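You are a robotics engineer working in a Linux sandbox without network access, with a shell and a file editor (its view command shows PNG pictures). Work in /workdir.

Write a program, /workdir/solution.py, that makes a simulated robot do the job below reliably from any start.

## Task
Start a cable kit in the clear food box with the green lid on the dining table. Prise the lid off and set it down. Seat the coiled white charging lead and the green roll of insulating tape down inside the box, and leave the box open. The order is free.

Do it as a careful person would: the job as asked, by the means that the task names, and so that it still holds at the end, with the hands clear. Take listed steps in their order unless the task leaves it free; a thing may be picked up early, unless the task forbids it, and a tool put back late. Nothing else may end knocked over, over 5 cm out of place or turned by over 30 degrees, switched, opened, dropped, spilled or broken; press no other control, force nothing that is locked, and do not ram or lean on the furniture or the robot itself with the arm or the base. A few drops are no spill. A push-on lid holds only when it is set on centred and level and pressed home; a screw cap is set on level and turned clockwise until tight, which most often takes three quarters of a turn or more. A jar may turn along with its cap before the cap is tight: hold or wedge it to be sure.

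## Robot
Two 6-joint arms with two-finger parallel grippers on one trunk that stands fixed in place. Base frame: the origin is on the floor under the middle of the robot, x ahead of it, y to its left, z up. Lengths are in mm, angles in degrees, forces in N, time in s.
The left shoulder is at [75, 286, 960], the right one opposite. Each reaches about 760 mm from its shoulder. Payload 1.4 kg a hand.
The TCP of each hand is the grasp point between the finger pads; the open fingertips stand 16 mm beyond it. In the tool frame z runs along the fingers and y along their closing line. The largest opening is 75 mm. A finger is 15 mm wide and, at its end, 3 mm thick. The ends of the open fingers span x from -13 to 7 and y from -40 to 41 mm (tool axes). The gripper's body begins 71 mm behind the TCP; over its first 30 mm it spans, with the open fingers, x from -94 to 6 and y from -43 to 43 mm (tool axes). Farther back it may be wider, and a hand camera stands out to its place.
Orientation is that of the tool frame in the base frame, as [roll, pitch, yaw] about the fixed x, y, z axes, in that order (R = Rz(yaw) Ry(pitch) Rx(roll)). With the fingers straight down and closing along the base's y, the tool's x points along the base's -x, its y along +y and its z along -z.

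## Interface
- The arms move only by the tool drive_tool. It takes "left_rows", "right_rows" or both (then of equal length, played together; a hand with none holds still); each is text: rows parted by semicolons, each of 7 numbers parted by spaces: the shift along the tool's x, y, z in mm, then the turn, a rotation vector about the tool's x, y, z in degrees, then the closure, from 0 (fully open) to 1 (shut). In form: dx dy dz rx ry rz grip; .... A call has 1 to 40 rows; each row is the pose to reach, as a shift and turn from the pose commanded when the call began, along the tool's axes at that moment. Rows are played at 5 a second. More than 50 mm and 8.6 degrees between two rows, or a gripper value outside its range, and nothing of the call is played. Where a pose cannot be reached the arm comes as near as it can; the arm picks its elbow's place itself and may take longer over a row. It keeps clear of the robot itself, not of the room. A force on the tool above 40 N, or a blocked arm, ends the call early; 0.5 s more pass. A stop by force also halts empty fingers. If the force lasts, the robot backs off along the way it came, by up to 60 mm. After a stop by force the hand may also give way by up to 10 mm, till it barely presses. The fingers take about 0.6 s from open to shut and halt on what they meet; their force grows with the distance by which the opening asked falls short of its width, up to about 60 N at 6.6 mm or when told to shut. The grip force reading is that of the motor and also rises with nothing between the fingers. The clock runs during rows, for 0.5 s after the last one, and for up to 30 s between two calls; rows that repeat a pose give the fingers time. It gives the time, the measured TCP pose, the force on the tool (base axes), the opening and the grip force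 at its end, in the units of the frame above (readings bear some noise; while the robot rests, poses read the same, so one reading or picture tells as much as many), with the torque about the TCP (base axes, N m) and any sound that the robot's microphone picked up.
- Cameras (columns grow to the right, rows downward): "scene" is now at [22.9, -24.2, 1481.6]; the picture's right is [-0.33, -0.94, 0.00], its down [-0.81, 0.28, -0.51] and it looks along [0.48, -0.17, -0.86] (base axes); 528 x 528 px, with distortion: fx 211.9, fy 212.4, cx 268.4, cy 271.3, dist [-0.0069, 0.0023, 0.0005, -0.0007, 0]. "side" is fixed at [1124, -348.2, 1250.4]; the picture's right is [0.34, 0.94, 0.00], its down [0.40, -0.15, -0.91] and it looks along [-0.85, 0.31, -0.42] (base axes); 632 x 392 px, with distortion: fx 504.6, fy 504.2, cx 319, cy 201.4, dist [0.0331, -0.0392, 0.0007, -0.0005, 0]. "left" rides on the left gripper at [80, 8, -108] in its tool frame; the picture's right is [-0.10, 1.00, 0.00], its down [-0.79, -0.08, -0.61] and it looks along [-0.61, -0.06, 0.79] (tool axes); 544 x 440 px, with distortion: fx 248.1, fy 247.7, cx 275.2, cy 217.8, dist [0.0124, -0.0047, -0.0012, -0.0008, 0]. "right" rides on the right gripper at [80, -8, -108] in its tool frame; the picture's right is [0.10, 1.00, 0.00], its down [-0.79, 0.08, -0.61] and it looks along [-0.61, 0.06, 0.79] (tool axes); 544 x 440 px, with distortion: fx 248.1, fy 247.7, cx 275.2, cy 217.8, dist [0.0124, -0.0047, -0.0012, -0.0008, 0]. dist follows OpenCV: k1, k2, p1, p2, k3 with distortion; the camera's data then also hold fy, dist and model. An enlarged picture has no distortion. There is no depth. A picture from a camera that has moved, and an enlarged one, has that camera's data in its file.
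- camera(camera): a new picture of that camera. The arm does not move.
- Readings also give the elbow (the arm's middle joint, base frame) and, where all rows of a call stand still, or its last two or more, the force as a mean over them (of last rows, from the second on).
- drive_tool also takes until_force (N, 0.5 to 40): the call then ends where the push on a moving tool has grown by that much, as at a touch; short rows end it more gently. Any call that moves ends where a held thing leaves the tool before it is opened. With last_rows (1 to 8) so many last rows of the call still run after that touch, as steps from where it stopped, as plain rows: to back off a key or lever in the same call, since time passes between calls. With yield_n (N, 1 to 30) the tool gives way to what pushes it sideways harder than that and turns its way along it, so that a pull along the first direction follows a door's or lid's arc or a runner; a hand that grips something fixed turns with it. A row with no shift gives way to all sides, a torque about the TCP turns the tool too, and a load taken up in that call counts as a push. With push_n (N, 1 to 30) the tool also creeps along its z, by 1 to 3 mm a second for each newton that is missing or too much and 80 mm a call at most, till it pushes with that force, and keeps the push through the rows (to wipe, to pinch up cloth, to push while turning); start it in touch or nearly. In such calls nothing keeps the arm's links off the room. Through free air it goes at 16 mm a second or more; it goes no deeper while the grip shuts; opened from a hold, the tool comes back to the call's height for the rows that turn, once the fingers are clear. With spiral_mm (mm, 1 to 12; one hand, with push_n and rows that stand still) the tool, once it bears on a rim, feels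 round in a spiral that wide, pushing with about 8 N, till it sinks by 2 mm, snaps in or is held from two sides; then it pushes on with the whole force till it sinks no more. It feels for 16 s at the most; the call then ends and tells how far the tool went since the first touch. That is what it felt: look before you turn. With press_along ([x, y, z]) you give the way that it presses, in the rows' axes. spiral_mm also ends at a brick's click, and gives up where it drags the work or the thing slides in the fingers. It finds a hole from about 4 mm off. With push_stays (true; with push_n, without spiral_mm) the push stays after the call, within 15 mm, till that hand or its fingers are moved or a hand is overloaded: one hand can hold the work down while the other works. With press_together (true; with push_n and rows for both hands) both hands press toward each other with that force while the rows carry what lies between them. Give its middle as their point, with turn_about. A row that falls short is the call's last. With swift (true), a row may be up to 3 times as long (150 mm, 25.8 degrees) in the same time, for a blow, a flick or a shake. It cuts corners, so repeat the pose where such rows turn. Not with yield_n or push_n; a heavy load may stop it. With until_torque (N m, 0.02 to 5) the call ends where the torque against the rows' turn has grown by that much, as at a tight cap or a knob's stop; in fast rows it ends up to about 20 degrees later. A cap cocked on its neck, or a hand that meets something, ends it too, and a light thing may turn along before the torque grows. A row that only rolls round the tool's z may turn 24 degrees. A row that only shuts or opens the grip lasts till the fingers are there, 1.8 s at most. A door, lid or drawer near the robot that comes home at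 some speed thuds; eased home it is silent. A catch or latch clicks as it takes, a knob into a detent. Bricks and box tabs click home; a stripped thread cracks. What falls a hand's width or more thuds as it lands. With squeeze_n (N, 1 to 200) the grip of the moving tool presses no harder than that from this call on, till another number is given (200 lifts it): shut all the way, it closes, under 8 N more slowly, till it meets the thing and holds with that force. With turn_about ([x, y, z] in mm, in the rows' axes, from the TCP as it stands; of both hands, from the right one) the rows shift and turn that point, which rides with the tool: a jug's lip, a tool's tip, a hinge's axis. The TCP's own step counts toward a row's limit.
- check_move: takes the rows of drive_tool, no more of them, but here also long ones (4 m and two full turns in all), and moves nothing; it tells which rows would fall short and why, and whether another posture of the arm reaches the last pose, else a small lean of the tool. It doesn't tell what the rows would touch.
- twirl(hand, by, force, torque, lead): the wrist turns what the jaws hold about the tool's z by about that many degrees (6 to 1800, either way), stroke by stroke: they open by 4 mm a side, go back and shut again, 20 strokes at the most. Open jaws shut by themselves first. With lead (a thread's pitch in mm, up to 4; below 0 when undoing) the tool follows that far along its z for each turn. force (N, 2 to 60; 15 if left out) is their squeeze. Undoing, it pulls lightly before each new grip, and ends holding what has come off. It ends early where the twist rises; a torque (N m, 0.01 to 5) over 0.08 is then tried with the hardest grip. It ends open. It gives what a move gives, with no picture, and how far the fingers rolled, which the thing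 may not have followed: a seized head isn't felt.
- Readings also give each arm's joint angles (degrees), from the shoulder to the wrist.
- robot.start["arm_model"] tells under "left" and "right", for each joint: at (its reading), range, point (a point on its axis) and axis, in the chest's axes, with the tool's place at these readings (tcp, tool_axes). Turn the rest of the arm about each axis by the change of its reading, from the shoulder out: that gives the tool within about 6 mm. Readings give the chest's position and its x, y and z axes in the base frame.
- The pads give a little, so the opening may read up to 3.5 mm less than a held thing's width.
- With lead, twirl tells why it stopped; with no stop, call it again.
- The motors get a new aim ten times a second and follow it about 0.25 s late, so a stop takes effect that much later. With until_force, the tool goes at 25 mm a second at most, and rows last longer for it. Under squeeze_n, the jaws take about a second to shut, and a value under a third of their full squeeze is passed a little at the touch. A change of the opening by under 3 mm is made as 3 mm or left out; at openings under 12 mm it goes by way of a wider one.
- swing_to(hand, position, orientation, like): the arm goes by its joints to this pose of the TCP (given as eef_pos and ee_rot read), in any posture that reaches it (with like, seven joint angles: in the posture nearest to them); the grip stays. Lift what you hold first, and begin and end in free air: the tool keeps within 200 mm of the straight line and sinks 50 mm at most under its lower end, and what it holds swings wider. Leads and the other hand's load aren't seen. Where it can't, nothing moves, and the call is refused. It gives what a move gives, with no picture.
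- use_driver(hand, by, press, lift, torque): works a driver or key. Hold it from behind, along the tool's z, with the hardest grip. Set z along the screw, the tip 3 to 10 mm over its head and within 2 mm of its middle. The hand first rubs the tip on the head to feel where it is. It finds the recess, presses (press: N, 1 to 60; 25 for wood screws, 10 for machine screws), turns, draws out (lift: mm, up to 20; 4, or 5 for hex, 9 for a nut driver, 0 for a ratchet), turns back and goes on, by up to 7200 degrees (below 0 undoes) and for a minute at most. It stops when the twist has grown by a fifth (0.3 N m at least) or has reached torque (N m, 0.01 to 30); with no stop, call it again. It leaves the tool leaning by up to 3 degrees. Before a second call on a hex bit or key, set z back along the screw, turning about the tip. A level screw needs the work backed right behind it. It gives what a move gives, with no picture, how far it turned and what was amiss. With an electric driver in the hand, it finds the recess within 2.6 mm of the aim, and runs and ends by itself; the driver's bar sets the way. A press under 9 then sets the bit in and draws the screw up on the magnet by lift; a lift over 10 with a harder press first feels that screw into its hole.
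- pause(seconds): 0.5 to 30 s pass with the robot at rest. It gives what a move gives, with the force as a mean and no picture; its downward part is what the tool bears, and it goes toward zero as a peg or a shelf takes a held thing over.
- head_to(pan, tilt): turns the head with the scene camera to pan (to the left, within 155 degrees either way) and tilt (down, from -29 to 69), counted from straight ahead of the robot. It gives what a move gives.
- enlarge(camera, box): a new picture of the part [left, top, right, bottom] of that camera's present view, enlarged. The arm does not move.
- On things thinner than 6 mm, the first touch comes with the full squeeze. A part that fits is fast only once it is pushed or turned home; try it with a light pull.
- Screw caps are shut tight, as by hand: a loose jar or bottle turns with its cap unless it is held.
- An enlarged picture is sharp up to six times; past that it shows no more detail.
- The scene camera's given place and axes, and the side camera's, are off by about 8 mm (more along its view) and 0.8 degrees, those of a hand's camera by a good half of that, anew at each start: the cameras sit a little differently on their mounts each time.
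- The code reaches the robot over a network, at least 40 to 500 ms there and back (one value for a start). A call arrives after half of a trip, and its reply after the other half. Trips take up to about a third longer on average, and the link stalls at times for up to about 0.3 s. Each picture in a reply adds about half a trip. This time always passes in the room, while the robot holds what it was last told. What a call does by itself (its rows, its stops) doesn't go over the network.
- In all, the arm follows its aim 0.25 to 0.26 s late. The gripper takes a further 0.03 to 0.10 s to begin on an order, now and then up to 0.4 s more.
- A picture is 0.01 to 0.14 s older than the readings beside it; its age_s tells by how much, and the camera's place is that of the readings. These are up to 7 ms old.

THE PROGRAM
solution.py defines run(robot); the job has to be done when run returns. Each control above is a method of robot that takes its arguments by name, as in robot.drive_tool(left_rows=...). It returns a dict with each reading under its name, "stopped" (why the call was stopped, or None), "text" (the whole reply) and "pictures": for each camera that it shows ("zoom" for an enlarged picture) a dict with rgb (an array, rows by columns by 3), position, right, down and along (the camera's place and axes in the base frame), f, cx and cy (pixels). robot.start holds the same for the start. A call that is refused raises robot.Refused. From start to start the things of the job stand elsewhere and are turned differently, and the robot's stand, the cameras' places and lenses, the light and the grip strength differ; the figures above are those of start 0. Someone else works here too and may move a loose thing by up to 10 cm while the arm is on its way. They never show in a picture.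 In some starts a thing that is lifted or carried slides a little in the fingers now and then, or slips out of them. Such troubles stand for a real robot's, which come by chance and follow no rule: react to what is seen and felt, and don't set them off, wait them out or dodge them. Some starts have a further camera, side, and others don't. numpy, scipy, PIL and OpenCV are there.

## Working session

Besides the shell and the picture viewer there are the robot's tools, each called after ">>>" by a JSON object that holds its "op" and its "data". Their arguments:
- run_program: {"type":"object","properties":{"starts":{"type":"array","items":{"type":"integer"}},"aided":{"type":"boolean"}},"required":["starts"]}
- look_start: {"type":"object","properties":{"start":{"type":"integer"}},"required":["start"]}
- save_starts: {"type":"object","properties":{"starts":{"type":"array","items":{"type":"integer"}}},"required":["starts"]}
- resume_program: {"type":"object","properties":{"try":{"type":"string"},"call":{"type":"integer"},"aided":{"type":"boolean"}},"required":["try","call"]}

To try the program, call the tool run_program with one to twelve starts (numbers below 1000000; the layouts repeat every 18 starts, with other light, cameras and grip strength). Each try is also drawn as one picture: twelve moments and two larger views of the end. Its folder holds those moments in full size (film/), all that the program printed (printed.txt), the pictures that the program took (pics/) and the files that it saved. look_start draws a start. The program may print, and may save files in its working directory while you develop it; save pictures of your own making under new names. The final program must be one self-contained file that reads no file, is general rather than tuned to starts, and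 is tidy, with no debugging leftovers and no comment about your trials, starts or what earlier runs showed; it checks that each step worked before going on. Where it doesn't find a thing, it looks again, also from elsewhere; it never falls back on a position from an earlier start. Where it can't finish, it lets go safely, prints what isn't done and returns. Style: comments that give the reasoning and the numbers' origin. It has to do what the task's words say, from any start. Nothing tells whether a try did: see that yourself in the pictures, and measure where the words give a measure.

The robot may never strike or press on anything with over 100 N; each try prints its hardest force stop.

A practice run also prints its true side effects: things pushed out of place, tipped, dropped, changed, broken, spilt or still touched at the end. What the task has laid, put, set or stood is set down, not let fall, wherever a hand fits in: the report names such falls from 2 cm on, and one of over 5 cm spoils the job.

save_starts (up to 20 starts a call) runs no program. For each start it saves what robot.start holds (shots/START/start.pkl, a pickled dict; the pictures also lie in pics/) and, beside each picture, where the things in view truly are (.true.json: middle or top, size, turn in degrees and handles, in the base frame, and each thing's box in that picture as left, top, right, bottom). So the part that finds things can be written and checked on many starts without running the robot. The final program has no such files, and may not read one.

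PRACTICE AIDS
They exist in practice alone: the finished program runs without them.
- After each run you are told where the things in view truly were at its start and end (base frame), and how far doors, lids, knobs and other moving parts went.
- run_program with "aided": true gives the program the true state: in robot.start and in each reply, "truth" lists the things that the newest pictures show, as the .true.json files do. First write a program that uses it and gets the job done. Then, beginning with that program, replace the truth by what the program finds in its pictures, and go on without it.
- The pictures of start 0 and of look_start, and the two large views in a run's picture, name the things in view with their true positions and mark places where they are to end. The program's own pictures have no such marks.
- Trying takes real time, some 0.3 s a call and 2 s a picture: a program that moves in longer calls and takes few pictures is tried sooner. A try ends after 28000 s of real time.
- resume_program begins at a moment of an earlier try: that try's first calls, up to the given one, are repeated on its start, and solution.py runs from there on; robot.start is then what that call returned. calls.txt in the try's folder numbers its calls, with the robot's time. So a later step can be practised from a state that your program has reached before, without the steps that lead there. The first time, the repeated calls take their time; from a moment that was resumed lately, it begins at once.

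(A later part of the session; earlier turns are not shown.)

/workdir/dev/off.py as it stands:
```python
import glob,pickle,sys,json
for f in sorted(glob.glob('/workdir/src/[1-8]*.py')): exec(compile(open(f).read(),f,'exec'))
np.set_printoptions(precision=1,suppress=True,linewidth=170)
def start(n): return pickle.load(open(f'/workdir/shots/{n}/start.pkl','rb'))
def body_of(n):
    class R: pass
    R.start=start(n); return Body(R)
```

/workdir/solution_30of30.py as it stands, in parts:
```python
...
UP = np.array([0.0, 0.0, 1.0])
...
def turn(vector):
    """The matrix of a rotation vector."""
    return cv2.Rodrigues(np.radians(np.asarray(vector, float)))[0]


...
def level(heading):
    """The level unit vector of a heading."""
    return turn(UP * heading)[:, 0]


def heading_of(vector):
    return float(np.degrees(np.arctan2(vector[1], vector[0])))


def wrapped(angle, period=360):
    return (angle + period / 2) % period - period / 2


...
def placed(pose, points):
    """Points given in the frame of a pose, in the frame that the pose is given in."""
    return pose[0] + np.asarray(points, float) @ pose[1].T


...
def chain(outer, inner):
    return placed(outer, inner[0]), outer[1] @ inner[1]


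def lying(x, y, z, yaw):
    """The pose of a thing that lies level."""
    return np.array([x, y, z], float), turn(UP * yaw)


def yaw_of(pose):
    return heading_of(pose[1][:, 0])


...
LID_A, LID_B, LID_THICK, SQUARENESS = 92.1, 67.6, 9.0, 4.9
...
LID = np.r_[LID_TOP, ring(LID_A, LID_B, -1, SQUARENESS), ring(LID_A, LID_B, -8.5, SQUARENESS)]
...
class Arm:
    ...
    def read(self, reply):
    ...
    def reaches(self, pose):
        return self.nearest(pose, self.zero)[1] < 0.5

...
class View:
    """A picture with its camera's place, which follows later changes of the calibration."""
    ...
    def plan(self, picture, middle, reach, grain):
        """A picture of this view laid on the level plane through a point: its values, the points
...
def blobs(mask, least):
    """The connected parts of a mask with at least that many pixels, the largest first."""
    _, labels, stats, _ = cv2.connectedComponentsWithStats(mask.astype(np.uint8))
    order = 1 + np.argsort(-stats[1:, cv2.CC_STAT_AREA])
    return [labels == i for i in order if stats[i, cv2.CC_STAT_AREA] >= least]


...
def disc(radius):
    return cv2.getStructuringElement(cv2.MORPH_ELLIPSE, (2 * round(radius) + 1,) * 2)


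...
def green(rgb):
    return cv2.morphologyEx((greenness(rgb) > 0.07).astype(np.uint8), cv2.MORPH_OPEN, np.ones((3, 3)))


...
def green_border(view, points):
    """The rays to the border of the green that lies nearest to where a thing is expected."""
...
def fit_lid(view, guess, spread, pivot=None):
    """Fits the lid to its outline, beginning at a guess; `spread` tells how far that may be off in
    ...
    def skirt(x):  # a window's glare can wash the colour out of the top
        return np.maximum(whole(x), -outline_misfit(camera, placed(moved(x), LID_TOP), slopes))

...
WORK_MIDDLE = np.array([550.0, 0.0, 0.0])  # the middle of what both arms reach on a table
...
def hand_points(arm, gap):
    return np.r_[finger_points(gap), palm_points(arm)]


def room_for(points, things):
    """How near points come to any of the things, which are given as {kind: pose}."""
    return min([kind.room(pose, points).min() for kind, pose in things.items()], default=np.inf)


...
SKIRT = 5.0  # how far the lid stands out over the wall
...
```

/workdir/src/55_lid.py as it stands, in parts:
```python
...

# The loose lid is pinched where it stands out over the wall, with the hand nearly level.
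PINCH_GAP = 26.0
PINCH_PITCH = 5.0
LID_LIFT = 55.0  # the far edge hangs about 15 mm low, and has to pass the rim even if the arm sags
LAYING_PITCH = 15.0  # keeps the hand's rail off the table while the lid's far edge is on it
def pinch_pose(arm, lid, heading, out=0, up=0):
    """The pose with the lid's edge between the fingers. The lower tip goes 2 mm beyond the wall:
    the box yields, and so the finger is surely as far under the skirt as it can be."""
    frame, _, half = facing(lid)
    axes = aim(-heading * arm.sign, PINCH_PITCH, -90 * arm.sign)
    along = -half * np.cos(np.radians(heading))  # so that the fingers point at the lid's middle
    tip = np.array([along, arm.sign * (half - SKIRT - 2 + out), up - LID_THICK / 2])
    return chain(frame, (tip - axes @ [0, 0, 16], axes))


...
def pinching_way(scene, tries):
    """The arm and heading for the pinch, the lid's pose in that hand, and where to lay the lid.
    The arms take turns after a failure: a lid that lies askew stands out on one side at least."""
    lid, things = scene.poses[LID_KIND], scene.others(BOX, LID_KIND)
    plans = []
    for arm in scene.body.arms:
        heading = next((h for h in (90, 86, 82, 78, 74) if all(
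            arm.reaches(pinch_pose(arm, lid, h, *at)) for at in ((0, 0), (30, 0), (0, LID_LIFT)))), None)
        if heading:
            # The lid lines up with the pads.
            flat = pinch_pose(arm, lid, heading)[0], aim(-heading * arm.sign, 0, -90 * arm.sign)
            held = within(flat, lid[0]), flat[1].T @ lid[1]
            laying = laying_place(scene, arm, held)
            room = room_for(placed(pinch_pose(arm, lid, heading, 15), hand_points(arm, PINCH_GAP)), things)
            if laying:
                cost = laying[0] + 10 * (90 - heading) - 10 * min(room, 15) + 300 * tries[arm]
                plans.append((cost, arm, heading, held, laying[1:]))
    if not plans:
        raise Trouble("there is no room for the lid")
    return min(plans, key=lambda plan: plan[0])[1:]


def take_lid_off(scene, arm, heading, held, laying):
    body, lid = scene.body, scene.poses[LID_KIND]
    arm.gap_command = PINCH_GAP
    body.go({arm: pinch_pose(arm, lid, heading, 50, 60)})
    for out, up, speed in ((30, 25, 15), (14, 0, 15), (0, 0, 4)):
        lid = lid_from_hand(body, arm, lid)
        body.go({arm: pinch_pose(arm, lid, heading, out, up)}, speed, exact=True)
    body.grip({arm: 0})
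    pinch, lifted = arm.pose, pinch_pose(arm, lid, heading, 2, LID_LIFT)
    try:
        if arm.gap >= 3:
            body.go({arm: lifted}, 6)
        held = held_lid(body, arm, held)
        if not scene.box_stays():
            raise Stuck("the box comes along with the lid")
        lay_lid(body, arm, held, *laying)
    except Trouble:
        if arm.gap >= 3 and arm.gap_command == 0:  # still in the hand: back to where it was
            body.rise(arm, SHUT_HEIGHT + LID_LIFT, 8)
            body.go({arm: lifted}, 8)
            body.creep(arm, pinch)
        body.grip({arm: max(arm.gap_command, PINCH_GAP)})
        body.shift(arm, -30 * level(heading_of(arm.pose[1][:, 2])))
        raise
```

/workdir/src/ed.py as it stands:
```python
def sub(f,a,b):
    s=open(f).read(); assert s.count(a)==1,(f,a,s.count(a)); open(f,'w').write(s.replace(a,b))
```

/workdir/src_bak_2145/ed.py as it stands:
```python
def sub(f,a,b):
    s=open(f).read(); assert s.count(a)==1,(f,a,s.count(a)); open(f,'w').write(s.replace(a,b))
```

>>> {"op": "run_program", "data": {"starts": [664029,7,4], "aided": true}}

```text
start 664029: the program ran to its end; ended at 302 s after 230 calls; force stops 0; side effects: none; picture: runs/084_start664029/film.png
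truly, at the start (base frame, mm): food box middle [480.0, 50.0, 795.0], turned 0.0 degrees; coiled charging lead middle [614.0, -157.0, 771.0], turned -96.0 degrees; food box top [480.0, 50.0, 764.0], turned 0.0 degrees; insulating tape middle [418.0, 346.0, 769.0], turned -42.0 degrees; lid middle [480.0, 50.0, 828.0], turned 0.0 degrees
truly, at the end (base frame, mm): food box middle [479.0, 48.0, 795.0], turned 8.0 degrees; coiled charging lead middle [614.0, -157.0, 771.0], turned -96.0 degrees; food box top [479.0, 48.0, 764.0], turned 8.0 degrees; insulating tape middle [418.0, 346.0, 769.0], turned -42.0 degrees; lid middle [479.0, 48.0, 829.0], turned 8.0 degrees; lid middle [852.0, 153.0, 921.0], turned -40.0 degrees; salt mill top middle [803.0, -44.0, 881.0], turned to 0.0 degrees (shut 0.0, open 360.0); mayonnaise bottle middle [852.0, 153.0, 847.0], turned -40.0 degrees; lid middle [853.0, 68.0, 886.0], turned -30.0 degrees; salt mill middle [803.0, -44.0, 810.0], turned -90.0 degrees; chilli sauce bottle middle [853.0, 68.0, 829.0], turned -30.0 degrees; condiment caddy middle [878.0, 155.0, 867.0], turned -87.0 degrees; lid middle [896.0, 231.0, 911.0], turned -60.0 degrees; lid middle [908.0, 86.0, 911.0], turned -50.0 degrees; relish bottle middle [896.0, 231.0, 842.0], turned -60.0 degrees
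truly, parts that move: salt mill top turns from 0 (shut) to 360 (open) degrees: 0 at the start, 0 to 0 on the way, 0 at the end; pepper mill top turns from 0 (shut) to 360 (open) degrees: 0 at the start, 0 to 0 on the way, 0 at the end; wallet flap turns from 0 (shut) to 175 (open) degrees: -0 at the start, -0 to -0 on the way, -0 at the end
1 
[61] SEEN lid [490  50 836] 3 box [490  50 832] 3 lead [ 619 -156  785] -7 tape [420 348 782] -0
TRIAL B left 90
   pre  lid [485, 43, 829] t0 box [485, 42, 795] t0 tip 68.9,12.6 g50.1
   shut lid [485, 40, 835] t6 box [486, 40, 795] t0 tip 71.6,9.0 g8.5
   lift lid [485, 39, 849] t6 box [485, 40, 795] t0 tip 73.6,8.5 g8.5
   back lid [488, 45, 832] t2 box [486, 45, 795] t0 tip 99.8,9.3 g30.4
TRIAL C right 90
   pre  lid [488, 49, 832] t2 box [486, 49, 795] t0 tip 65.5,14.4 g49.9
   half lid [487, 52, 836] t7 box [487, 51, 795] t0 tip 68.3,12.0 g13.1
   push lid [486, 57, 836] t8 box [487, 51, 795] t0 tip 68.0,12.7 g13.1
   shut lid [485, 57, 837] t7 box [486, 50, 795] t0 tip 68.2,10.0 g8.3
   lift lid [480, 55, 844] t8 box [482, 49, 795] t0 tip 71.0,10.5 g8.3
   back lid [481, 49, 829] t0 box [482, 49, 795] t0 tip 101.0,-0.6 g30.4
TRIAL A left 90
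   pre  lid [483, 43, 829] t0 box [483, 44, 795] t0 tip 71.0,1.7 g26.5
   shut lid [483, 42, 832] t1 box [482, 41, 795] t0 tip 71.4,-0.8 g8.5
   lift lid [481, 42, 857] t1 box [481, 41, 795] t0 tip 72.1,0.7 g8.5
   back lid [481, 41, 829] t0 box [481, 41, 795] t0 tip 102.6,4.7 g29.7
TRIAL B right 90
   pre  lid [481, 45, 829] t0 box [481, 45, 795] t0 tip 65.1,16.3 g50.4
   shut lid [480, 47, 835] t6 box [480, 47, 795] t0 tip 67.3,9.6 g8.5
   lift lid [481, 48, 848] t6 box [480, 47, 795] t0 tip 69.3,8.9 g8.5
   back lid [479, 48, 832] t2 box [480, 46, 795] t0 tip 100.4,-1.8 g30.4
TRIAL C left 90
   pre  lid [479, 43, 832] t2 box [480, 41, 795] t0 tip 68.1,8.7 g49.7
   half lid [481, 39, 833] t3 box [481, 40, 795] t0 tip 72.4,6.9 g12.7
   push lid [481, 33, 835] t7 box [481, 40, 795] t0 tip 71.6,9.4 g12.7
   shut lid [481, 33, 835] t8 box [481, 40, 795] t0 tip 71.7,9.5 g8.5
   lift lid [479, 36, 848] t8 box [480, 40, 795] t0 tip 74.4,9.8 g8.5
   back lid [481, 40, 832] t2 box [479, 40, 795] t0 tip 103.3,-2.5 g30.4
   TEXT time: 264.0
left_eef_pos: [461.8, 151.0, 924.8]
left_ee_rot: [-93.6, 2.0, -173.5]
left_wrist_force: [0.5, -0.7, -2.2]
left_torque: [-0.01, -0.01, -0.01]
left_finger_gap: 30.4
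left_grasp_force: 0.1
left_joint angles: [-2.8, 40.2, 0.0, 107.4, -14.6, 5.3, 45.2]
left_elbow: [249.9, 308.9, 1162.0]
left h
TRIAL A right 90
   pre  lid [481, 46, 832] t2 box [479, 46, 795] t0 tip 66.1,1.9 g26.5
   shut lid [481, 48, 833] t2 box [479, 47, 795] t0 tip 67.8,1.9 g8.5
   lift lid [478, 47, 848] t7 box [479, 48, 795] t0 tip 69.7,10.1 g8.5
   back lid [479, 48, 829] t0 box [479, 48, 795] t0 tip 98.6,8.4 g30.4

start 7: the program ran to its end; ended at 384 s after 234 calls; force stops 0; side effects: none; picture: runs/084_start7/film.png
truly, at the start (base frame, mm): food box middle [480.0, 50.0, 795.0], turned 0.0 degrees; coiled charging lead middle [540.0, -131.0, 771.0], turned 87.0 degrees; food box top [480.0, 50.0, 764.0], turned 0.0 degrees; insulating tape middle [501.0, 291.0, 769.0], turned 7.0 degrees; lid middle [480.0, 50.0, 828.0], turned 0.0 degrees
truly, at the end (base frame, mm): food box middle [479.0, 57.0, 795.0], turned 6.0 degrees; coiled charging lead middle [540.0, -131.0, 771.0], turned 87.0 degrees; insulating tape middle [501.0, 291.0, 769.0], turned 7.0 degrees; lid middle [477.0, 63.0, 831.0], turned 8.0 degrees
truly, parts that move: salt mill top turns from 0 (shut) to 360 (open) degrees: 0 at the start, 0 to 0 on the way, 0 at the end; pepper mill top turns from 0 (shut) to 360 (open) degrees: 0 at the start, 0 to 0 on the way, 0 at the end; wallet flap turns from 0 (shut) to 175 (open) degrees: -0 at the start, -0 to -0 on the way, -0 at the end
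  6.9] 1.6s
[34] SEEN lid [483  58 837] 1 box [483  58 833] 1 lead [ 546 -122  786] -8 tape [501 299 783] 1
>> [34] prise  ([483.  58. 837.] ) left (51 19)
[56] l [425.5 129.5 821.5] F[-4 15  2] g24 ; r [465.3 -21.1 821.1] F[  2 -13   2] g66  pop box [486, 50, 797] y3 t3 | lid [486, 50, 832] y2 t3
<< [59] prise 1 
[65] SEEN lid [489  58 837] 2 box [489  58 833] 2 lead [ 546 -122  786] -8 tape [501 299 783] 1
TRIAL B left 90
   pre  lid [486, 46, 829] t0 box [487, 46, 795] t0 tip 72.3,14.6 g50.2
   shut lid [487, 43, 835] t5 box [487, 43, 795] t0 tip 75.3,9.9 g8.2
   lift lid [488, 42, 850] t5 box [486, 43, 795] t0 tip 77.1,9.6 g8.2
   back lid [485, 41, 829] t0 box [485, 41, 795] t0 tip 108.1,5.6 g30.4
TRIAL C right 90
   pre  lid [486, 45, 829] t0 box [486, 45, 795] t0 tip 56.9,14.6 g50.2
   half lid [486, 48, 834] t6 box [486, 47, 795] t0 tip 59.7,9.6 g12.9
   push lid [485, 53, 835] t7 box [486, 47, 795] t0 tip 59.2,10.8 g12.9
   shut lid [485, 53, 836] t8 box [486, 47, 795] t0 tip 59.0,10.2 g8.2
   lift lid [483, 52, 846] t8 box [484, 47, 795] t0 tip 62.2,10.7 g8.2
   back lid [485, 48, 829] t0 box [485, 48, 795] t0 tip 93.0,2.2 g30.4
TRIAL A left 82
   pre  lid [485, 42, 829] t0 box [485, 42, 795] t0 tip 74.7,2.8 g26.4
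   shut lid [484, 41, 830] t1 box [485, 41, 795] t0 tip 75.6,1.1 g8.6
   lift lid [486, 41, 862] t1 box [484, 41, 795] t0 tip 77.5,2.4 g8.6
   back lid [484, 41, 829] t0 box [484, 41, 795] t0 tip 107.0,0.1 g29.4
TRIAL B right 90
   pre  lid [484, 45, 829] t0 box [484, 45, 795] t0 tip 57.6,14.9 g50.5
   shut lid [485, 48, 836] t6 box [484, 47, 795] t0 tip 60.4,7.6 g8.2
   lift lid [483, 47, 848] t6 box [483, 46, 795] t0 tip 60.2,8.5 g8.2
   back lid [483, 49, 832] t2 box [483, 47, 795] t0 tip 93.1,-2.2 g30.4
TRIAL C left 86
   pre  lid [484, 46, 832] t2 box [483, 43, 795] t0 tip 71.6,12.6 g50.5
   half lid [484, 44, 838] t4 box [484, 42, 795] t0 tip 73.3,8.2 g12.5
   push lid [483, 38, 834] t6 box [484, 42, 795] t0 tip 73.0,10.5 g12.5
   shut lid [483, 38, 835] t7 box [484, 42, 795] t0 tip 72.9,9.9 g8.6
   lift lid [481, 40, 847] t7 box [483, 42, 795] t0 tip 75.3,11.4 g8.6
   back lid [483, 53, 829] t0 box [483, 53, 795] t0 tip 93.4,9.4 g29.4
TRIAL A right 90
   pre  lid [482, 57, 829] t0 box [483, 58, 795] t0 tip 57.0,3.0 g26.4
   shut lid [482, 59, 829] t0 box [482, 59, 795] t0 tip 58.9,2.1 g8.6
   lift lid [481, 59, 852] t2 box [480, 59, 795] t0 tip 59.0,4.3 g8.6
   back lid [477, 63, 831] t3 box [479, 57, 795] t0 tip 95.0,12.3 g29.7

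start 4: the program ran to its end; ended at 315 s after 233 calls; force stops 0; side effects: none; picture: runs/084_start4/film.png
truly, at the start (base frame, mm): food box middle [530.0, 50.0, 795.0], turned 0.0 degrees; coiled charging lead middle [647.0, -231.0, 771.0], turned -40.0 degrees; insulating tape middle [500.0, 252.0, 769.0], turned -52.0 degrees; lid middle [530.0, 50.0, 828.0], turned 0.0 degrees
truly, at the end (base frame, mm): food box middle [535.0, 20.0, 795.0], turned 3.0 degrees; coiled charging lead middle [647.0, -231.0, 771.0], turned -40.0 degrees; food box top [535.0, 20.0, 764.0], turned 3.0 degrees; insulating tape middle [500.0, 253.0, 769.0], turned -51.0 degrees
truly, parts that move: salt mill top turns from 0 (shut) to 360 (open) degrees: 0 at the start, 0 to 0 on the way, 0 at the end; pepper mill top turns from 0 (shut) to 360 (open) degrees: 0 at the start, 0 to 0 on the way, 0 at the end; wallet flap turns from 0 (shut) to 175 (open) degrees: -0 at the start, -0 to -0 on the way, -0 at the end
2] [ 0.7  5.7  5.2 -0.1  0.5 -0.2] [-1.5 -1.2 -5.3] [-2.6 -4.7 -2.1] 0.8s
[34] SEEN lid [535  50 837] -0 box [535  50 833] -0 lead [ 650 -231  786] 50 tape [507 254 783] -0
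>> [34] prise  ([535.  50. 837.] ) right (51 19)
[53] l [517.  129.4 820.9] F[ 0 15  2] g66 ; r [479.4 -24.4 820.5] F[ -5 -17   3] g17  pop box [535, 51, 795] y-4 t0 | lid [535, 51, 831] y-3 t1
<< [56] prise 1 
[62] SEEN lid [539  51 837] -3 box [539  51 833] -3 lead [ 650 -231  786] 50 tape [507 254 783] -0
TRIAL B left 78
   pre  lid [533, 46, 829] t0 box [534, 46, 795] t0 tip 67.1,15.1 g50.0
   shut lid [533, 44, 836] t5 box [533, 45, 795] t0 tip 69.0,7.3 g8.3
   lift lid [533, 44, 849] t5 box [533, 45, 795] t0 tip 69.3,8.0 g8.3
   back lid [534, 45, 829] t0 box [534, 45, 795] t0 tip 98.0,0.3 g30.2
TRIAL C right 90
   pre  lid [535, 51, 829] t0 box [535, 51, 795] t0 tip 68.6,14.9 g50.1
   half lid [534, 53, 834] t5 box [535, 53, 795] t0 tip 70.4,8.5 g13.2
   push lid [534, 58, 834] t6 box [535, 53, 795] t0 tip 70.3,9.7 g13.2
   shut lid [534, 58, 835] t7 box [535, 53, 795] t0 tip 70.3,9.0 g8.3
   lift lid [532, 57, 846] t7 box [534, 53, 795] t0 tip 73.4,9.3 g8.3
   back lid [535, 53, 829] t0 box [534, 53, 795] t0 tip 103.0,-0.5 g30.2
TRIAL A left 78
   pre  lid [536, 46, 829] t0 box [535, 45, 795] t0 tip 66.9,1.4 g26.2
   shut lid [535, 44, 830] t1 box [535, 44, 795] t0 tip 68.9,1.1 g8.3
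   lift lid [533, 44, 853] t1 box [532, 44, 795] t0 tip 70.3,3.0 g8.3
   back lid [533, 44, 829] t0 box [533, 44, 795] t0 tip 98.1,-0.9 g30.2
TRIAL B right 90
   pre  lid [534, 50, 829] t0 box [534, 50, 795] t0 tip 68.0,13.6 g50.3
   shut lid [534, 54, 835] t6 box [534, 52, 795] t0 tip 70.9,7.6 g8.3
   lift lid [532, 54, 846] t6 box [533, 52, 795] t0 tip 72.5,9.1 g8.3
   back lid [538, 36, 832] t3 box [533, 40, 795] t0 tip 86.3,7.3 g30.2
TRIAL C left 86
   pre  lid [540, 25, 832] t3 box [534, 29, 795] t0 tip 70.3,16.1 g50.3
   half lid [540, 22, 832] t3 box [534, 26, 795] t0 tip 72.2,15.4 g13.3
   push lid [548, 18, 832] t3 box [534, 26, 795] t0 tip 71.6,17.9 g13.3
   shut lid [548, 18, 832] t3 box [534, 26, 795] t0 tip 71.3,18.4 g0.0
   back lid [560, 33, 832] t3 box [540, 33, 795] t0 tip 88.4,14.1 g30.0
TRIAL A right 74
   pre  lid [560, 33, 832] t3 box [540, 33, 795] t0 tip 65.3,3.8 g26.2
   shut lid [560, 34, 835] t3 box [540, 34, 795] t0 tip 66.3,2.8 g8.5
   lift lid [557, 33, 847] t6 box [539, 34, 795] t0 tip 67.1,6.8 g8.4
   back lid [542, 28, 834] t1 box [535, 20, 795] t0 tip 92.8,11.1 g30.4
```

```bash
cd /workdir/runs; for r in 084_*; do echo == $r; grep -E "TRIAL|^   (pre|half|push|shut|lift|back|trouble)|pop|stopped" $r/printed.txt | cut -c1-130; done
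```

```text
== 084_start4
[53] l [517.  129.4 820.9] F[ 0 15  2] g66 ; r [479.4 -24.4 820.5] F[ -5 -17   3] g17  pop box [535, 51, 795] y-4 t0 | lid [535, 5
TRIAL B left 78
   pre  lid [533, 46, 829] t0 box [534, 46, 795] t0 tip 67.1,15.1 g50.0
   shut lid [533, 44, 836] t5 box [533, 45, 795] t0 tip 69.0,7.3 g8.3
   lift lid [533, 44, 849] t5 box [533, 45, 795] t0 tip 69.3,8.0 g8.3
   back lid [534, 45, 829] t0 box [534, 45, 795] t0 tip 98.0,0.3 g30.2
TRIAL C right 90
   pre  lid [535, 51, 829] t0 box [535, 51, 795] t0 tip 68.6,14.9 g50.1
   half lid [534, 53, 834] t5 box [535, 53, 795] t0 tip 70.4,8.5 g13.2
   push lid [534, 58, 834] t6 box [535, 53, 795] t0 tip 70.3,9.7 g13.2
   shut lid [534, 58, 835] t7 box [535, 53, 795] t0 tip 70.3,9.0 g8.3
   lift lid [532, 57, 846] t7 box [534, 53, 795] t0 tip 73.4,9.3 g8.3
   back lid [535, 53, 829] t0 box [534, 53, 795] t0 tip 103.0,-0.5 g30.2
TRIAL A left 78
   pre  lid [536, 46, 829] t0 box [535, 45, 795] t0 tip 66.9,1.4 g26.2
   shut lid [535, 44, 830] t1 box [535, 44, 795] t0 tip 68.9,1.1 g8.3
   lift lid [533, 44, 853] t1 box [532, 44, 795] t0 tip 70.3,3.0 g8.3
   back lid [533, 44, 829] t0 box [533, 44, 795] t0 tip 98.1,-0.9 g30.2
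TRIAL B right 90
   pre  lid [534, 50, 829] t0 box [534, 50, 795] t0 tip 68.0,13.6 g50.3
   shut lid [534, 54, 835] t6 box [534, 52, 795] t0 tip 70.9,7.6 g8.3
   lift lid [532, 54, 846] t6 box [533, 52, 795] t0 tip 72.5,9.1 g8.3
   back lid [538, 36, 832] t3 box [533, 40, 795] t0 tip 86.3,7.3 g30.2
TRIAL C left 86
   pre  lid [540, 25, 832] t3 box [534, 29, 795] t0 tip 70.3,16.1 g50.3
   half lid [540, 22, 832] t3 box [534, 26, 795] t0 tip 72.2,15.4 g13.3
   push lid [548, 18, 832] t3 box [534, 26, 795] t0 tip 71.6,17.9 g13.3
   shut lid [548, 18, 832] t3 box [534, 26, 795] t0 tip 71.3,18.4 g0.0
   back lid [560, 33, 832] t3 box [540, 33, 795] t0 tip 88.4,14.1 g30.0
TRIAL A right 74
   pre  lid [560, 33, 832] t3 box [540, 33, 795] t0 tip 65.3,3.8 g26.2
   shut lid [560, 34, 835] t3 box [540, 34, 795] t0 tip 66.3,2.8 g8.5
   lift lid [557, 33, 847] t6 box [539, 34, 795] t0 tip 67.1,6.8 g8.4
   back lid [542, 28, 834] t1 box [535, 20, 795] t0 tip 92.8,11.1 g30.4
== 084_start664029
[52] l [427.8 125.1 821.2] F[-4 13  3] g24 ; r [467.5 -28.6 819.2] F[  4 -11   2] g66  pop box [486, 50, 797] y3 t3 | lid [486, 49
TRIAL B left 90
   pre  lid [485, 43, 829] t0 box [485, 42, 795] t0 tip 68.9,12.6 g50.1
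   shut lid [485, 40, 835] t6 box [486, 40, 795] t0 tip 71.6,9.0 g8.5
   lift lid [485, 39, 849] t6 box [485, 40, 795] t0 tip 73.6,8.5 g8.5
   back lid [488, 45, 832] t2 box [486, 45, 795] t0 tip 99.8,9.3 g30.4
TRIAL C right 90
   pre  lid [488, 49, 832] t2 box [486, 49, 795] t0 tip 65.5,14.4 g49.9
   half lid [487, 52, 836] t7 box [487, 51, 795] t0 tip 68.3,12.0 g13.1
   push lid [486, 57, 836] t8 box [487, 51, 795] t0 tip 68.0,12.7 g13.1
   shut lid [485, 57, 837] t7 box [486, 50, 795] t0 tip 68.2,10.0 g8.3
   lift lid [480, 55, 844] t8 box [482, 49, 795] t0 tip 71.0,10.5 g8.3
   back lid [481, 49, 829] t0 box [482, 49, 795] t0 tip 101.0,-0.6 g30.4
TRIAL A left 90
   pre  lid [483, 43, 829] t0 box [483, 44, 795] t0 tip 71.0,1.7 g26.5
   shut lid [483, 42, 832] t1 box [482, 41, 795] t0 tip 71.4,-0.8 g8.5
   lift lid [481, 42, 857] t1 box [481, 41, 795] t0 tip 72.1,0.7 g8.5
   back lid [481, 41, 829] t0 box [481, 41, 795] t0 tip 102.6,4.7 g29.7
TRIAL B right 90
   pre  lid [481, 45, 829] t0 box [481, 45, 795] t0 tip 65.1,16.3 g50.4
   shut lid [480, 47, 835] t6 box [480, 47, 795] t0 tip 67.3,9.6 g8.5
   lift lid [481, 48, 848] t6 box [480, 47, 795] t0 tip 69.3,8.9 g8.5
   back lid [479, 48, 832] t2 box [480, 46, 795] t0 tip 100.4,-1.8 g30.4
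TRIAL C left 90
   pre  lid [479, 43, 832] t2 box [480, 41, 795] t0 tip 68.1,8.7 g49.7
   half lid [481, 39, 833] t3 box [481, 40, 795] t0 tip 72.4,6.9 g12.7
   push lid [481, 33, 835] t7 box [481, 40, 795] t0 tip 71.6,9.4 g12.7
   shut lid [481, 33, 835] t8 box [481, 40, 795] t0 tip 71.7,9.5 g8.5
   lift lid [479, 36, 848] t8 box [480, 40, 795] t0 tip 74.4,9.8 g8.5
   back lid [481, 40, 832] t2 box [479, 40, 795] t0 tip 103.3,-2.5 g30.4
TRIAL A right 90
   pre  lid [481, 46, 832] t2 box [479, 46, 795] t0 tip 66.1,1.9 g26.5
   shut lid [481, 48, 833] t2 box [479, 47, 795] t0 tip 67.8,1.9 g8.5
   lift lid [478, 47, 848] t7 box [479, 48, 795] t0 tip 69.7,10.1 g8.5
   back lid [479, 48, 829] t0 box [479, 48, 795] t0 tip 98.6,8.4 g30.4
== 084_start7
[56] l [425.5 129.5 821.5] F[-4 15  2] g24 ; r [465.3 -21.1 821.1] F[  2 -13   2] g66  pop box [486, 50, 797] y3 t3 | lid [486, 50
TRIAL B left 90
   pre  lid [486, 46, 829] t0 box [487, 46, 795] t0 tip 72.3,14.6 g50.2
   shut lid [487, 43, 835] t5 box [487, 43, 795] t0 tip 75.3,9.9 g8.2
   lift lid [488, 42, 850] t5 box [486, 43, 795] t0 tip 77.1,9.6 g8.2
   back lid [485, 41, 829] t0 box [485, 41, 795] t0 tip 108.1,5.6 g30.4
TRIAL C right 90
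   pre  lid [486, 45, 829] t0 box [486, 45, 795] t0 tip 56.9,14.6 g50.2
   half lid [486, 48, 834] t6 box [486, 47, 795] t0 tip 59.7,9.6 g12.9
   push lid [485, 53, 835] t7 box [486, 47, 795] t0 tip 59.2,10.8 g12.9
   shut lid [485, 53, 836] t8 box [486, 47, 795] t0 tip 59.0,10.2 g8.2
   lift lid [483, 52, 846] t8 box [484, 47, 795] t0 tip 62.2,10.7 g8.2
   back lid [485, 48, 829] t0 box [485, 48, 795] t0 tip 93.0,2.2 g30.4
TRIAL A left 82
   pre  lid [485, 42, 829] t0 box [485, 42, 795] t0 tip 74.7,2.8 g26.4
   shut lid [484, 41, 830] t1 box [485, 41, 795] t0 tip 75.6,1.1 g8.6
   lift lid [486, 41, 862] t1 box [484, 41, 795] t0 tip 77.5,2.4 g8.6
   back lid [484, 41, 829] t0 box [484, 41, 795] t0 tip 107.0,0.1 g29.4
TRIAL B right 90
   pre  lid [484, 45, 829] t0 box [484, 45, 795] t0 tip 57.6,14.9 g50.5
   shut lid [485, 48, 836] t6 box [484, 47, 795] t0 tip 60.4,7.6 g8.2
   lift lid [483, 47, 848] t6 box [483, 46, 795] t0 tip 60.2,8.5 g8.2
   back lid [483, 49, 832] t2 box [483, 47, 795] t0 tip 93.1,-2.2 g30.4
TRIAL C left 86
   pre  lid [484, 46, 832] t2 box [483, 43, 795] t0 tip 71.6,12.6 g50.5
   half lid [484, 44, 838] t4 box [484, 42, 795] t0 tip 73.3,8.2 g12.5
   push lid [483, 38, 834] t6 box [484, 42, 795] t0 tip 73.0,10.5 g12.5
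   shut lid [483, 38, 835] t7 box [484, 42, 795] t0 tip 72.9,9.9 g8.6
   lift lid [481, 40, 847] t7 box [483, 42, 795] t0 tip 75.3,11.4 g8.6
   back lid [483, 53, 829] t0 box [483, 53, 795] t0 tip 93.4,9.4 g29.4
TRIAL A right 90
   pre  lid [482, 57, 829] t0 box [483, 58, 795] t0 tip 57.0,3.0 g26.4
   shut lid [482, 59, 829] t0 box [482, 59, 795] t0 tip 58.9,2.1 g8.6
   lift lid [481, 59, 852] t2 box [480, 59, 795] t0 tip 59.0,4.3 g8.6
   back lid [477, 63, 831] t3 box [479, 57, 795] t0 tip 95.0,12.3 g29.7
```

```bash
cd /workdir/src; python3 - <<'E'
from ed import sub
f='55_lid.py'
sub(f,'''# The loose lid is pinched where it stands out over the wall, with the hand nearly level.
PINCH_GAP = 26.0
PINCH_PITCH = 5.0
''','''# The loose lid is pinched where it stands out over the wall, with the hand nearly level. Pinched in
# its seat, it could jam the box between the lower fingertip and its far skirt. So the hand stands
# higher: the lower finger, as it shuts, scoops the edge up and is over the rim when it grips.
SCOOP = 12.0  # the skirt reaches 5 mm down the wall and the fingertip is 3 thick; 4 are to spare
PINCH_GAP = 26.0 + 2 * SCOOP
PINCH_PITCH = 5.0  # the slope of the scooped lid
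''')
sub(f,'''    """The pose with the lid's edge between the fingers. The lower tip goes 2 mm beyond the wall:
    the box yields, and so the finger is surely as far under the skirt as it can be."""''',
'''    """The pose with the lid's edge between the fingers. The tips go 3 mm beyond the wall: the box
    yields, and so the lower finger is surely as far under the skirt as it can be."""''')
sub(f,"half - SKIRT - 2 + out","half - SKIRT - 3 + out")
sub(f,'''        heading = next((h for h in (90, 86, 82, 78, 74) if all(
            arm.reaches(pinch_pose(arm, lid, h, *at)) for at in ((0, 0), (30, 0), (0, LID_LIFT)))), None)
''','''        heading = next((h for h in (90, 86, 82, 78, 74) if all(
            arm.reaches(pinch_pose(arm, lid, h, *at)) for at in stations)), None)
''')
sub(f,'''    plans = []
''','''    stations, plans = ((30, SCOOP), (0, SCOOP), (0, LID_LIFT)), []
''')
sub(f,'''            room = room_for(placed(pinch_pose(arm, lid, heading, 15), hand_points(arm, PINCH_GAP)), things)
            if laying:
                cost = laying[0] + 10 * (90 - heading) - 10 * min(room, 15) + 300 * tries[arm]
''','''            hand = placed(pinch_pose(arm, lid, heading, 15, SCOOP), hand_points(arm, PINCH_GAP))
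            room = room_for(hand, things)
            if laying:
                cost = laying[0] + 10 * (90 - heading) - 10 * min(room, 15) + 300 * tries[arm]
''')
sub(f,"((30, 25, 15), (14, 0, 15), (0, 0, 4))","((30, 25, 15), (14, SCOOP, 15), (0, SCOOP, 4))")
E
cat x32.py; cat ../dev/r11.py | head -40; ls -d ../runs/074*; for r in ../runs/074*; do echo $r; grep -E "FORCE|forc|SEEN|Trouble|t[123][0-9]" $r/printed.txt | cut -c1-150 | head -12; done; cat ../runs/079_start664029/pics/137_zoom.json
```

```text
# full job with tracing
def traced(name,fmt=None):
    f=globals()[name]
    def g(*a,**k):
        t=time.process_time(); s=Dbg.n
        show=lambda x: x.side if isinstance(x,Arm) else x.name if isinstance(x,Kind) else '('+' '.join(map(show,x))+')' if isinstance(x,tuple) else str(x.round()) if isinstance(x,np.ndarray) and x.ndim==1 else f'{x:.0f}' if isinstance(x,(float,int,np.floating,np.integer)) else ''
        print(f'>> [{s}]',name,*map(show,a)); r=f(*a,**k); print(f'<< [{Dbg.n}]',name,show(r),tr()); return r
    globals()[name]=g
for n in ('prise','take_lid_off','pack','slide'): traced(n)
_survey=Scene.survey
def survey(self):
    Dbg.scene=self; _survey(self); Dbg.scenes[Dbg.n]=dict(poses={k.name:p for k,p in self.poses.items()},covered=self.covered,sealed=self.sealed,nearest=self.nearest)
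    print(f'[{Dbg.n}] SEEN',' '.join(f'{k.name} {p[0].round().astype(int)} {wrapped(yaw_of(p),180):.0f}' for k,p in self.poses.items()))
Scene.survey=survey; Dbg.scenes={}
_fe=fit_edges
def fit_edges(view,kind,guess,spread,reach=10):
    p,s=_fe(view,kind,guess,spread,reach); Dbg.fits.append((view.n,kind.name,guess,p,s))
    if s<0.55: print(f'   fit {view.n} {kind.name} {s:.2f}',p[0]-guess[0])
    return p,s
Dbg.fits=[]
_run=run; _Body=Body; _cm=calibrate_mounts; _cal=calibrate; _Scene=Scene
RESUME=None
def run(robot):
    global Body,calibrate_mounts,calibrate,Scene
    body=begin(robot,RESUME); Dbg.verbose=None
    Body=lambda r: body
    if RESUME:
        scenes=pickle.load(open(f'/workdir/runs/{RESUME[0]}/scenes.pkl','rb'))[0]; Dbg.scenes={k:v for k,v in scenes.items() if k<=RESUME[1]}; st=scenes[min(k for k in scenes if k>=RESUME[1])]
        calibrate=lambda b:st['poses']['lid']
        def Scene(b,l):
            s=_Scene(b,l); s.poses={k:st['poses'][k.name] for k in (LID_KIND,BOX,COIL,TAPE)}; s.covered,s.sealed,s.nearest=st['covered'],st['sealed'],st['nearest']; return s
    try: _run(robot)
    finally: finish(); pickle.dump((Dbg.scenes,Dbg.fits),open('scenes.pkl','wb'))

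_run2=run; _go=Body.go; _lip=lid_in_plan; _B=Body
FAULT={}
def lid_in_plan(view,middle,reach): return None if FAULT.get('blind') and not view.arm else _lip(view,middle,reach)
def go(self,targets,speed=30,exact=False):
    f=sys._getframe(1); who=f.f_code.co_name; key=None
    if who=='take_lid_off' and speed==6: key='lidlift'
    if who=='lay_lid' and speed==15: key='lidcarry'
    if who=='lower_into_box': key=f.f_locals['kind'].name
    part=FAULT.pop(key,None)
    if part:
        (arm,pose),=targets.items(); p,R=arm.pose
        _go(self,{arm:(p+(pose[0]-p)*part,turn(turn_of(pose[1]@R.T)*part)@R)},speed)
        self.grip({arm:min(75,arm.gap+25)}); self.grip({arm:0}); self.look(); print('FORCED RELEASE',key,arm.gap,tr())
    return _go(self,targets,speed,exact)
Body.go=go
def run(robot):
    c=[t for t in robot.start['truth'] if t['name']=='coiled charging lead'][0]['centre'][0]
    FAULT.update({471:dict(blind=1),647:dict(lidlift=0.8,lead=1.0),512:dict(lidcarry=0.35,tape=0.5),534:dict(lead=0.6,tape=1.0)}[round(c)]); print(FAULT)
    _run2(robot)
exec(open('/workdir/dev/vw.py').read())
import time
NM={TAPE:'insulating tape',COIL:'coiled charging lead',BOX:'food box'}
def tp(v,k):
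    t=v.truth[NM[k]]; return lying(*t['centre'][:2],760+k.height,t['yaw']+90*(k is COIL))
def draw(v,k,pose,im=None,col=(255,0,0)):
    im=v.rgb.copy() if im is None else im
    cv2.polylines(im,[(cv2.convexHull(v.pixels(placed(pose,k.shape)).astype(np.float32))*16).astype(np.int32)],True,col,1,cv2.LINE_AA,4); return im
def crop(v,im,pose,r=90):
    u,w=np.clip(v.pixels(pose[0]-8*UP).astype(int),0,500); im=np.pad(im,((r,r+100),(r,r+100),(0,0))); return im[w:w+2*r,u:u+2*r]
if __name__=='__main__':
  ims=[]
  for s in range(18,30):
    vs=views(f'048_start{s}'); o=[]
    for k in (TAPE,COIL):
        t0=time.time(); f=spot(vs[0],k,np.array([560,0,760+k.height]),480); t=tp(vs[0],k)
        o.append(' '.join(f'{c:.3f}@{length(p[0]-t[0]):.0f}' for c,p in f[:3])+' %.1fs'%(time.time()-t0))
    print(s,' | '.join(o))
    o=[]
    for v,k in zip(vs[1:],[TAPE,COIL]*3):
        t=tp(v,k); f=spot(v,k,t[0]+[10,-10,0],50)
        if not f: o.append('none'); continue
        p,sh=fit_edges(v,k,f[0][1],[8,8,10 if v.arm else 1,3 if v.arm else .5,3 if v.arm else .5,15])
        o.append(f'{f[0][0]:.2f} {length(p[0]-f[0][1][0]):.0f} {sh:.2f}'+(f' y{wrapped(yaw_of(p)-yaw_of(t),180):.0f}' if k is COIL else ''))
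        ims.append(label(crop(v,draw(v,k,p),p),s))
    print('    ',' | '.join(o))
  show('t',ims,12)
../runs/074_start3
../runs/074_start4
../runs/074_start5
../runs/074_start6
../runs/074_start3
[38] SEEN lid [530 -56 834] -0 box [530 -56 830] -0 lead [ 466 -279  783] 5 tape [579  77 780] 0
[79] SEEN lid [491 -55 834] -87 box [491 -55 830] -87 lead [ 466 -279  783] 5 tape [579  77 780] 0
Trouble: the lid is not in the hand.
[101] SEEN lid [529 -56 834] 2 box [529 -56 830] 2 lead [ 466 -279  783] 5 tape [579  77 780] 0
[152] SEEN lid [ 644 -226  770] -29 box [529 -43 830] 3 lead [ 466 -279  783] 5 tape [579  77 780] 0
[206] SEEN lid [ 644 -225  770] -29 box [535 -43 830] 2 lead [564 -47 787] 72 tape [579  77 780] 0
[256] SEEN lid [ 655 -224  770] -30 box [531 -39 830] 1 lead [560 -43 787] 66 tape [480 -11 784] 0
../runs/074_start4
[34] SEEN lid [535  50 837] -0 box [535  50 833] -0 lead [ 650 -231  786] 50 tape [507 254 783] 0
[60] SEEN lid [538  51 837] -3 box [538  51 833] -3 lead [ 650 -231  786] 50 tape [507 254 783] -0
FORCED RELEASE lidlift 7.8 
[78] l [520.2 131.4 880.5] F[0 0 0] g0 stopped in row 3 (left hand): the held thing left the tool; the commanded pose is now the measured one  lid [54
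Trouble: an arm met something on its way.
[94] SEEN lid [565 -38 773] 2 box [535  46 833] -2 lead [ 650 -231  786] 50 tape [507 254 783] 0
FORCED RELEASE lead 0.0 
Trouble: the lead is not in the hand.
[135] SEEN lid [547 -62 837] 3 box [547 -62 833] 3 lead [569  56 786] 75 tape [507 254 783] 0
Trouble: the lid is not in the hand.
[163] SEEN lid [540 -65 837] 3 box [540 -65 833] 3 lead [569  56 786] 75 tape [507 254 783] -0
Trouble: the lid is not in the hand.
../runs/074_start5
[34] SEEN lid [533  45 836] -0 box [533  45 832] -0 lead [514 -87 785] -66 tape [509 195 782] 0
[54] SEEN lid [533  45 836] -0 box [533  45 832] -0 lead [514 -87 785] -67 tape [535 193 782] -0
Trouble: the lid's seal has not given.
[94] SEEN lid [535  46 836] 3 box [535  46 832] 3 lead [514 -87 785] -67 tape [535 193 782] -0
[127] SEEN lid [538  46 836] 6 box [538  46 832] 6 lead [514 -87 785] -67 tape [535 193 782] -0
FORCED RELEASE lidcarry 0.0 
Trouble: the lid is not in the hand.
[165] SEEN lid [726 152 772] -81 box [533  41 832] 6 lead [514 -86 785] -67 tape [535 193 782] -0
Trouble: a finger came down on the lead.
[192] SEEN lid [742 169 772] -79 box [533  41 832] 6 lead [508 -88 785] -68 tape [535 193 782] -0
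Trouble: a finger came down on the lead.
Trouble: the green lid is nowhere to be seen.
../runs/074_start6
[34] SEEN lid [526  53 835] 0 box [526  53 831] 0 lead [530 -97 784] 86 tape [478 191 781] -0
[65] SEEN lid [526  52 835] -3 box [526  52 831] -3 lead [530 -97 784] 86 tape [478 191 781] -0
[102] SEEN lid [652 224 771] 27 box [523  45 831] -4 lead [530 -97 784] 86 tape [478 191 781] -0
Trouble: the lead is not where it was seen.
[116] SEEN lid [652 224 771] 27 box [523  45 831] -4 lead [464 -88 784] 88 tape [478 191 781] 0
FORCED RELEASE lead 0.0 
Trouble: the lead is not in the hand.
[149] SEEN lid [652 224 771] 27 box [523  44 831] -4 lead [504  36 788] -40 tape [478 191 781] -0
FORCED RELEASE tape 0.0 
Trouble: the tape is not in the hand.
[179] SEEN lid [652 224 771] 27 box [523  44 831] -4 lead [505  37 788] -43 tape [566  65 785] 0
{"position": [40.0, 21.9, 1501.7], "right": [0.2468, -0.9691, 0.0], "down": [-0.685, -0.1744, -0.7073], "along": [0.6855, 0.1745, -0.7069], "f": 1275.4, "cx": 236.0, "cy": -21.7, "age_s": 0.025}
```

```bash
cd /workdir; cat dev/vw.py; cat > dev/t1.py <<'E'
exec(open('/workdir/dev/r11.py').read().split("if __name__")[0])
import glob,json
class FB: head_error=np.zeros(6); table=760
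def load(p):
    d=json.load(open(p[:-4]+'.json')); d['rgb']=cv2.imread(p)[...,::-1].copy(); return View(FB,d,None)
def rough_of(view,middle,reach=520):
    grain=3.0
    colours,points,_=view.plan(view.rgb,middle-UP*LID_THICK/2,reach,grain)
    broad=cv2.morphologyEx(green(colours),cv2.MORPH_OPEN,disc(22/grain))
    for part in blobs(broad,0.4*4*LID_A*LID_B/grain**2):
        (x,y),(a,b),angle=cv2.minAreaRect(points[part][:,:2].astype(np.float32))
        if a<b: a,b,angle=b,a,angle+90
        return lying(x,y,middle[2],wrapped(angle,180)),a,b
tilt=lambda p:np.degrees(np.arccos(min(1,p[1][2,2])))
def test(name,whole,zoom,truth=None):
    r=rough_of(whole,WORK_MIDDLE+801*UP)
    if not r: return print(name,'no rough')
    rough,a,b=r; t0=time.time(); o=[]
    n=len(green_border(zoom,placed(rough,LID)))
    f=fit_lid(zoom,rough,[30]*3+[.5,.5,10]); o.append(f'{len(f[1])/n:.2f}' if f else '-')
    best=None
    for spin in ([25,0,0],[-25,0,0],[0,25,0],[0,-25,0]):
        f=fit_lid(zoom,chain(rough,(np.zeros(3),turn(spin))),[30]*3+[10]*3)
        o.append(f'{len(f[1])/n:.2f} t{tilt(f[0]):.0f}>{heading_of(f[0][1][:,2]):.0f} low{placed(f[0],LID)[:,2].min():.0f}' if f else '-')
        if f and (not best or len(f[1])>len(best[1])): best=f
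    print(name,f'{a:.0f}x{b:.0f} y{yaw_of(rough):.0f}',' | '.join(o),best and best[0][0].round(),truth or '',f'{time.time()-t0:.1f}s')
def pairs(r):
    ps=sorted(glob.glob(f'/workdir/runs/{r}/pics/*.png'),key=lambda p:int(p.split('/')[-1].split('_')[0]))
    return [(a,b) for a,b in zip(ps[5:],ps[6:]) if a.endswith('_scene.png') and b.endswith('_zoom.png')]
if __name__=='__main__':
  for r in sys.argv[1:]:
    for a,b in pairs(r)[2:]: test(r+' '+b.split('/')[-1][:3],load(a),load(b))
E
python3 dev/t1.py 079_start664029 074_start4 074_start5 2>&1 | cut -c1-190
```

```text
exec(open('/workdir/dev/off.py').read())
class V(View):
    def __init__(s,d):
        s.__dict__.update(d=d,rgb=cv2.imdecode(d['rgb'],1),matrix=d['matrix'],distortion=d['dist'],focal=d['matrix'][0,0],arm=d['side'],n=d['n'],truth=d['truth'],tag=d['tag'],table=d['table'],box=d['box'])
    @property
    def pose(s): return s.d['pose']
def views(run): return [V(d) for d in pickle.load(open(glob.glob(f'/workdir/runs/{run}*/views.pkl')[0],'rb'))]
def show(name,ims,cols,w=None):
    if w: ims=[cv2.resize(i,(w,int(i.shape[0]*w/i.shape[1])),interpolation=cv2.INTER_AREA) for i in ims]
    H=max(i.shape[0] for i in ims); W=max(i.shape[1] for i in ims)
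    ims=[np.pad(i if i.ndim==3 else np.dstack([i]*3),((0,H-i.shape[0]),(0,W-i.shape[1]),(0,0))) for i in ims]; ims+=[ims[0]*0]*(-len(ims)%cols)
    cv2.imwrite(f'/workdir/pics/{name}.png',np.vstack([np.hstack(ims[i:i+cols]) for i in range(0,len(ims),cols)])[...,::-1])
def label(im,t):
    im=np.ascontiguousarray(im); cv2.putText(im,str(t),(3,16),0,.55,(255,0,255),2); return im
079_start664029 075 201x144 y0 0.85 | - | - | 0.94 t2>2 low829 | - [468.  32. 841.]  2.0s
079_start664029 111 198x144 y0 0.84 | 0.40 t6>-89 low818 | - | 0.95 t2>-0 low829 | - [469.  24. 840.]  1.6s
079_start664029 137 209x119 y6 - | - | 0.98 t30>95 low765 | 0.71 t28>92 low763 | - [464. 113. 807.]  1.6s
079_start664029 164 208x119 y7 - | - | 0.98 t30>95 low765 | 0.70 t28>92 low763 | - [464. 113. 807.]  1.9s
079_start664029 208 211x114 y3 - | - | 0.97 t32>94 low764 | 0.69 t30>91 low762 | 0.13 t26>123 low731 [463. 122. 807.]  2.6s
079_start664029 233 208x114 y4 - | - | 0.97 t32>94 low764 | 0.69 t30>91 low762 | 0.13 t26>123 low731 [462. 122. 807.]  2.4s
079_start664029 267 213x108 y0 - | - | 0.99 t32>92 low763 | 0.75 t30>90 low763 | 0.20 t26>115 low735 [464. 138. 806.]  2.1s
079_start664029 292 213x108 y0 - | - | 0.99 t32>92 low763 | 0.74 t30>90 low763 | 0.20 t26>115 low735 [464. 138. 806.]  2.1s
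079_start664029 325 213x108 y0 - | - | 0.98 t32>92 low763 | 0.74 t30>89 low763 | 0.53 t29>106 low733 [467. 154. 806.]  2.2s
079_start664029 349 213x108 y0 - | - | 0.98 t32>92 low763 | 0.74 t30>89 low763 | 0.53 t29>106 low734 [467. 154. 806.]  2.2s
074_start4 069 207x144 y0 0.83 | - | - | 0.94 t2>-81 low829 | - [543.  59. 840.]  1.5s
074_start4 101 213x114 y0 - | 0.97 t32>-90 low763 | - | 0.71 t30>-87 low762 | 0.19 t26>-113 low735 [556. -56. 807.]  2.4s
074_start4 148 213x114 y0 - | 0.99 t31>-90 low764 | - | 0.70 t30>-87 low764 | 0.23 t25>-112 low737 [556. -60. 807.]  2.7s
074_start4 182 213x114 y0 - | 0.99 t31>-90 low764 | - | 0.69 t30>-87 low764 | 0.24 t25>-112 low737 [556. -60. 807.]  2.0s
074_start4 215 213x111 y0 - | 0.97 t32>-88 low763 | - | 0.70 t31>-86 low763 | 0.56 t30>-98 low739 [563. -79. 807.]  2.4s
074_start4 247 213x111 y0 - | 0.97 t32>-88 low763 | - | 0.69 t31>-86 low763 | 0.56 t30>-98 low738 [563. -79. 807.]  2.4s
074_start4 278 216x111 y0 - | 0.97 t32>-94 low763 | - | 0.74 t30>-91 low762 | 0.27 t26>-117 low735 [ 551. -103.  806.]  2.3s
074_start4 306 216x111 y0 - | 0.97 t32>-94 low763 | - | 0.74 t30>-91 low762 | 0.27 t26>-117 low735 [ 551. -103.  806.]  1.7s
074_start4 328 219x111 y0 - | 0.97 t32>-94 low763 | - | 0.74 t30>-91 low762 | 0.27 t26>-117 low734 [ 551. -103.  806.]  2.0s
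074_start5 063 198x141 y0 0.97 | - | - | 0.97 t1>-42 low825 | 0.16 t7>-173 low797 [528.  51. 836.]  1.4s
074_start5 112 199x144 y4 0.98 | - | - | 0.98 t1>-33 low825 | 0.14 t7>-172 low797 [531.  52. 835.]  1.5s
074_start5 150 200x144 y7 0.97 | - | - | 0.97 t1>-24 low826 | 0.14 t7>-172 low797 [533.  52. 836.]  1.5s
```

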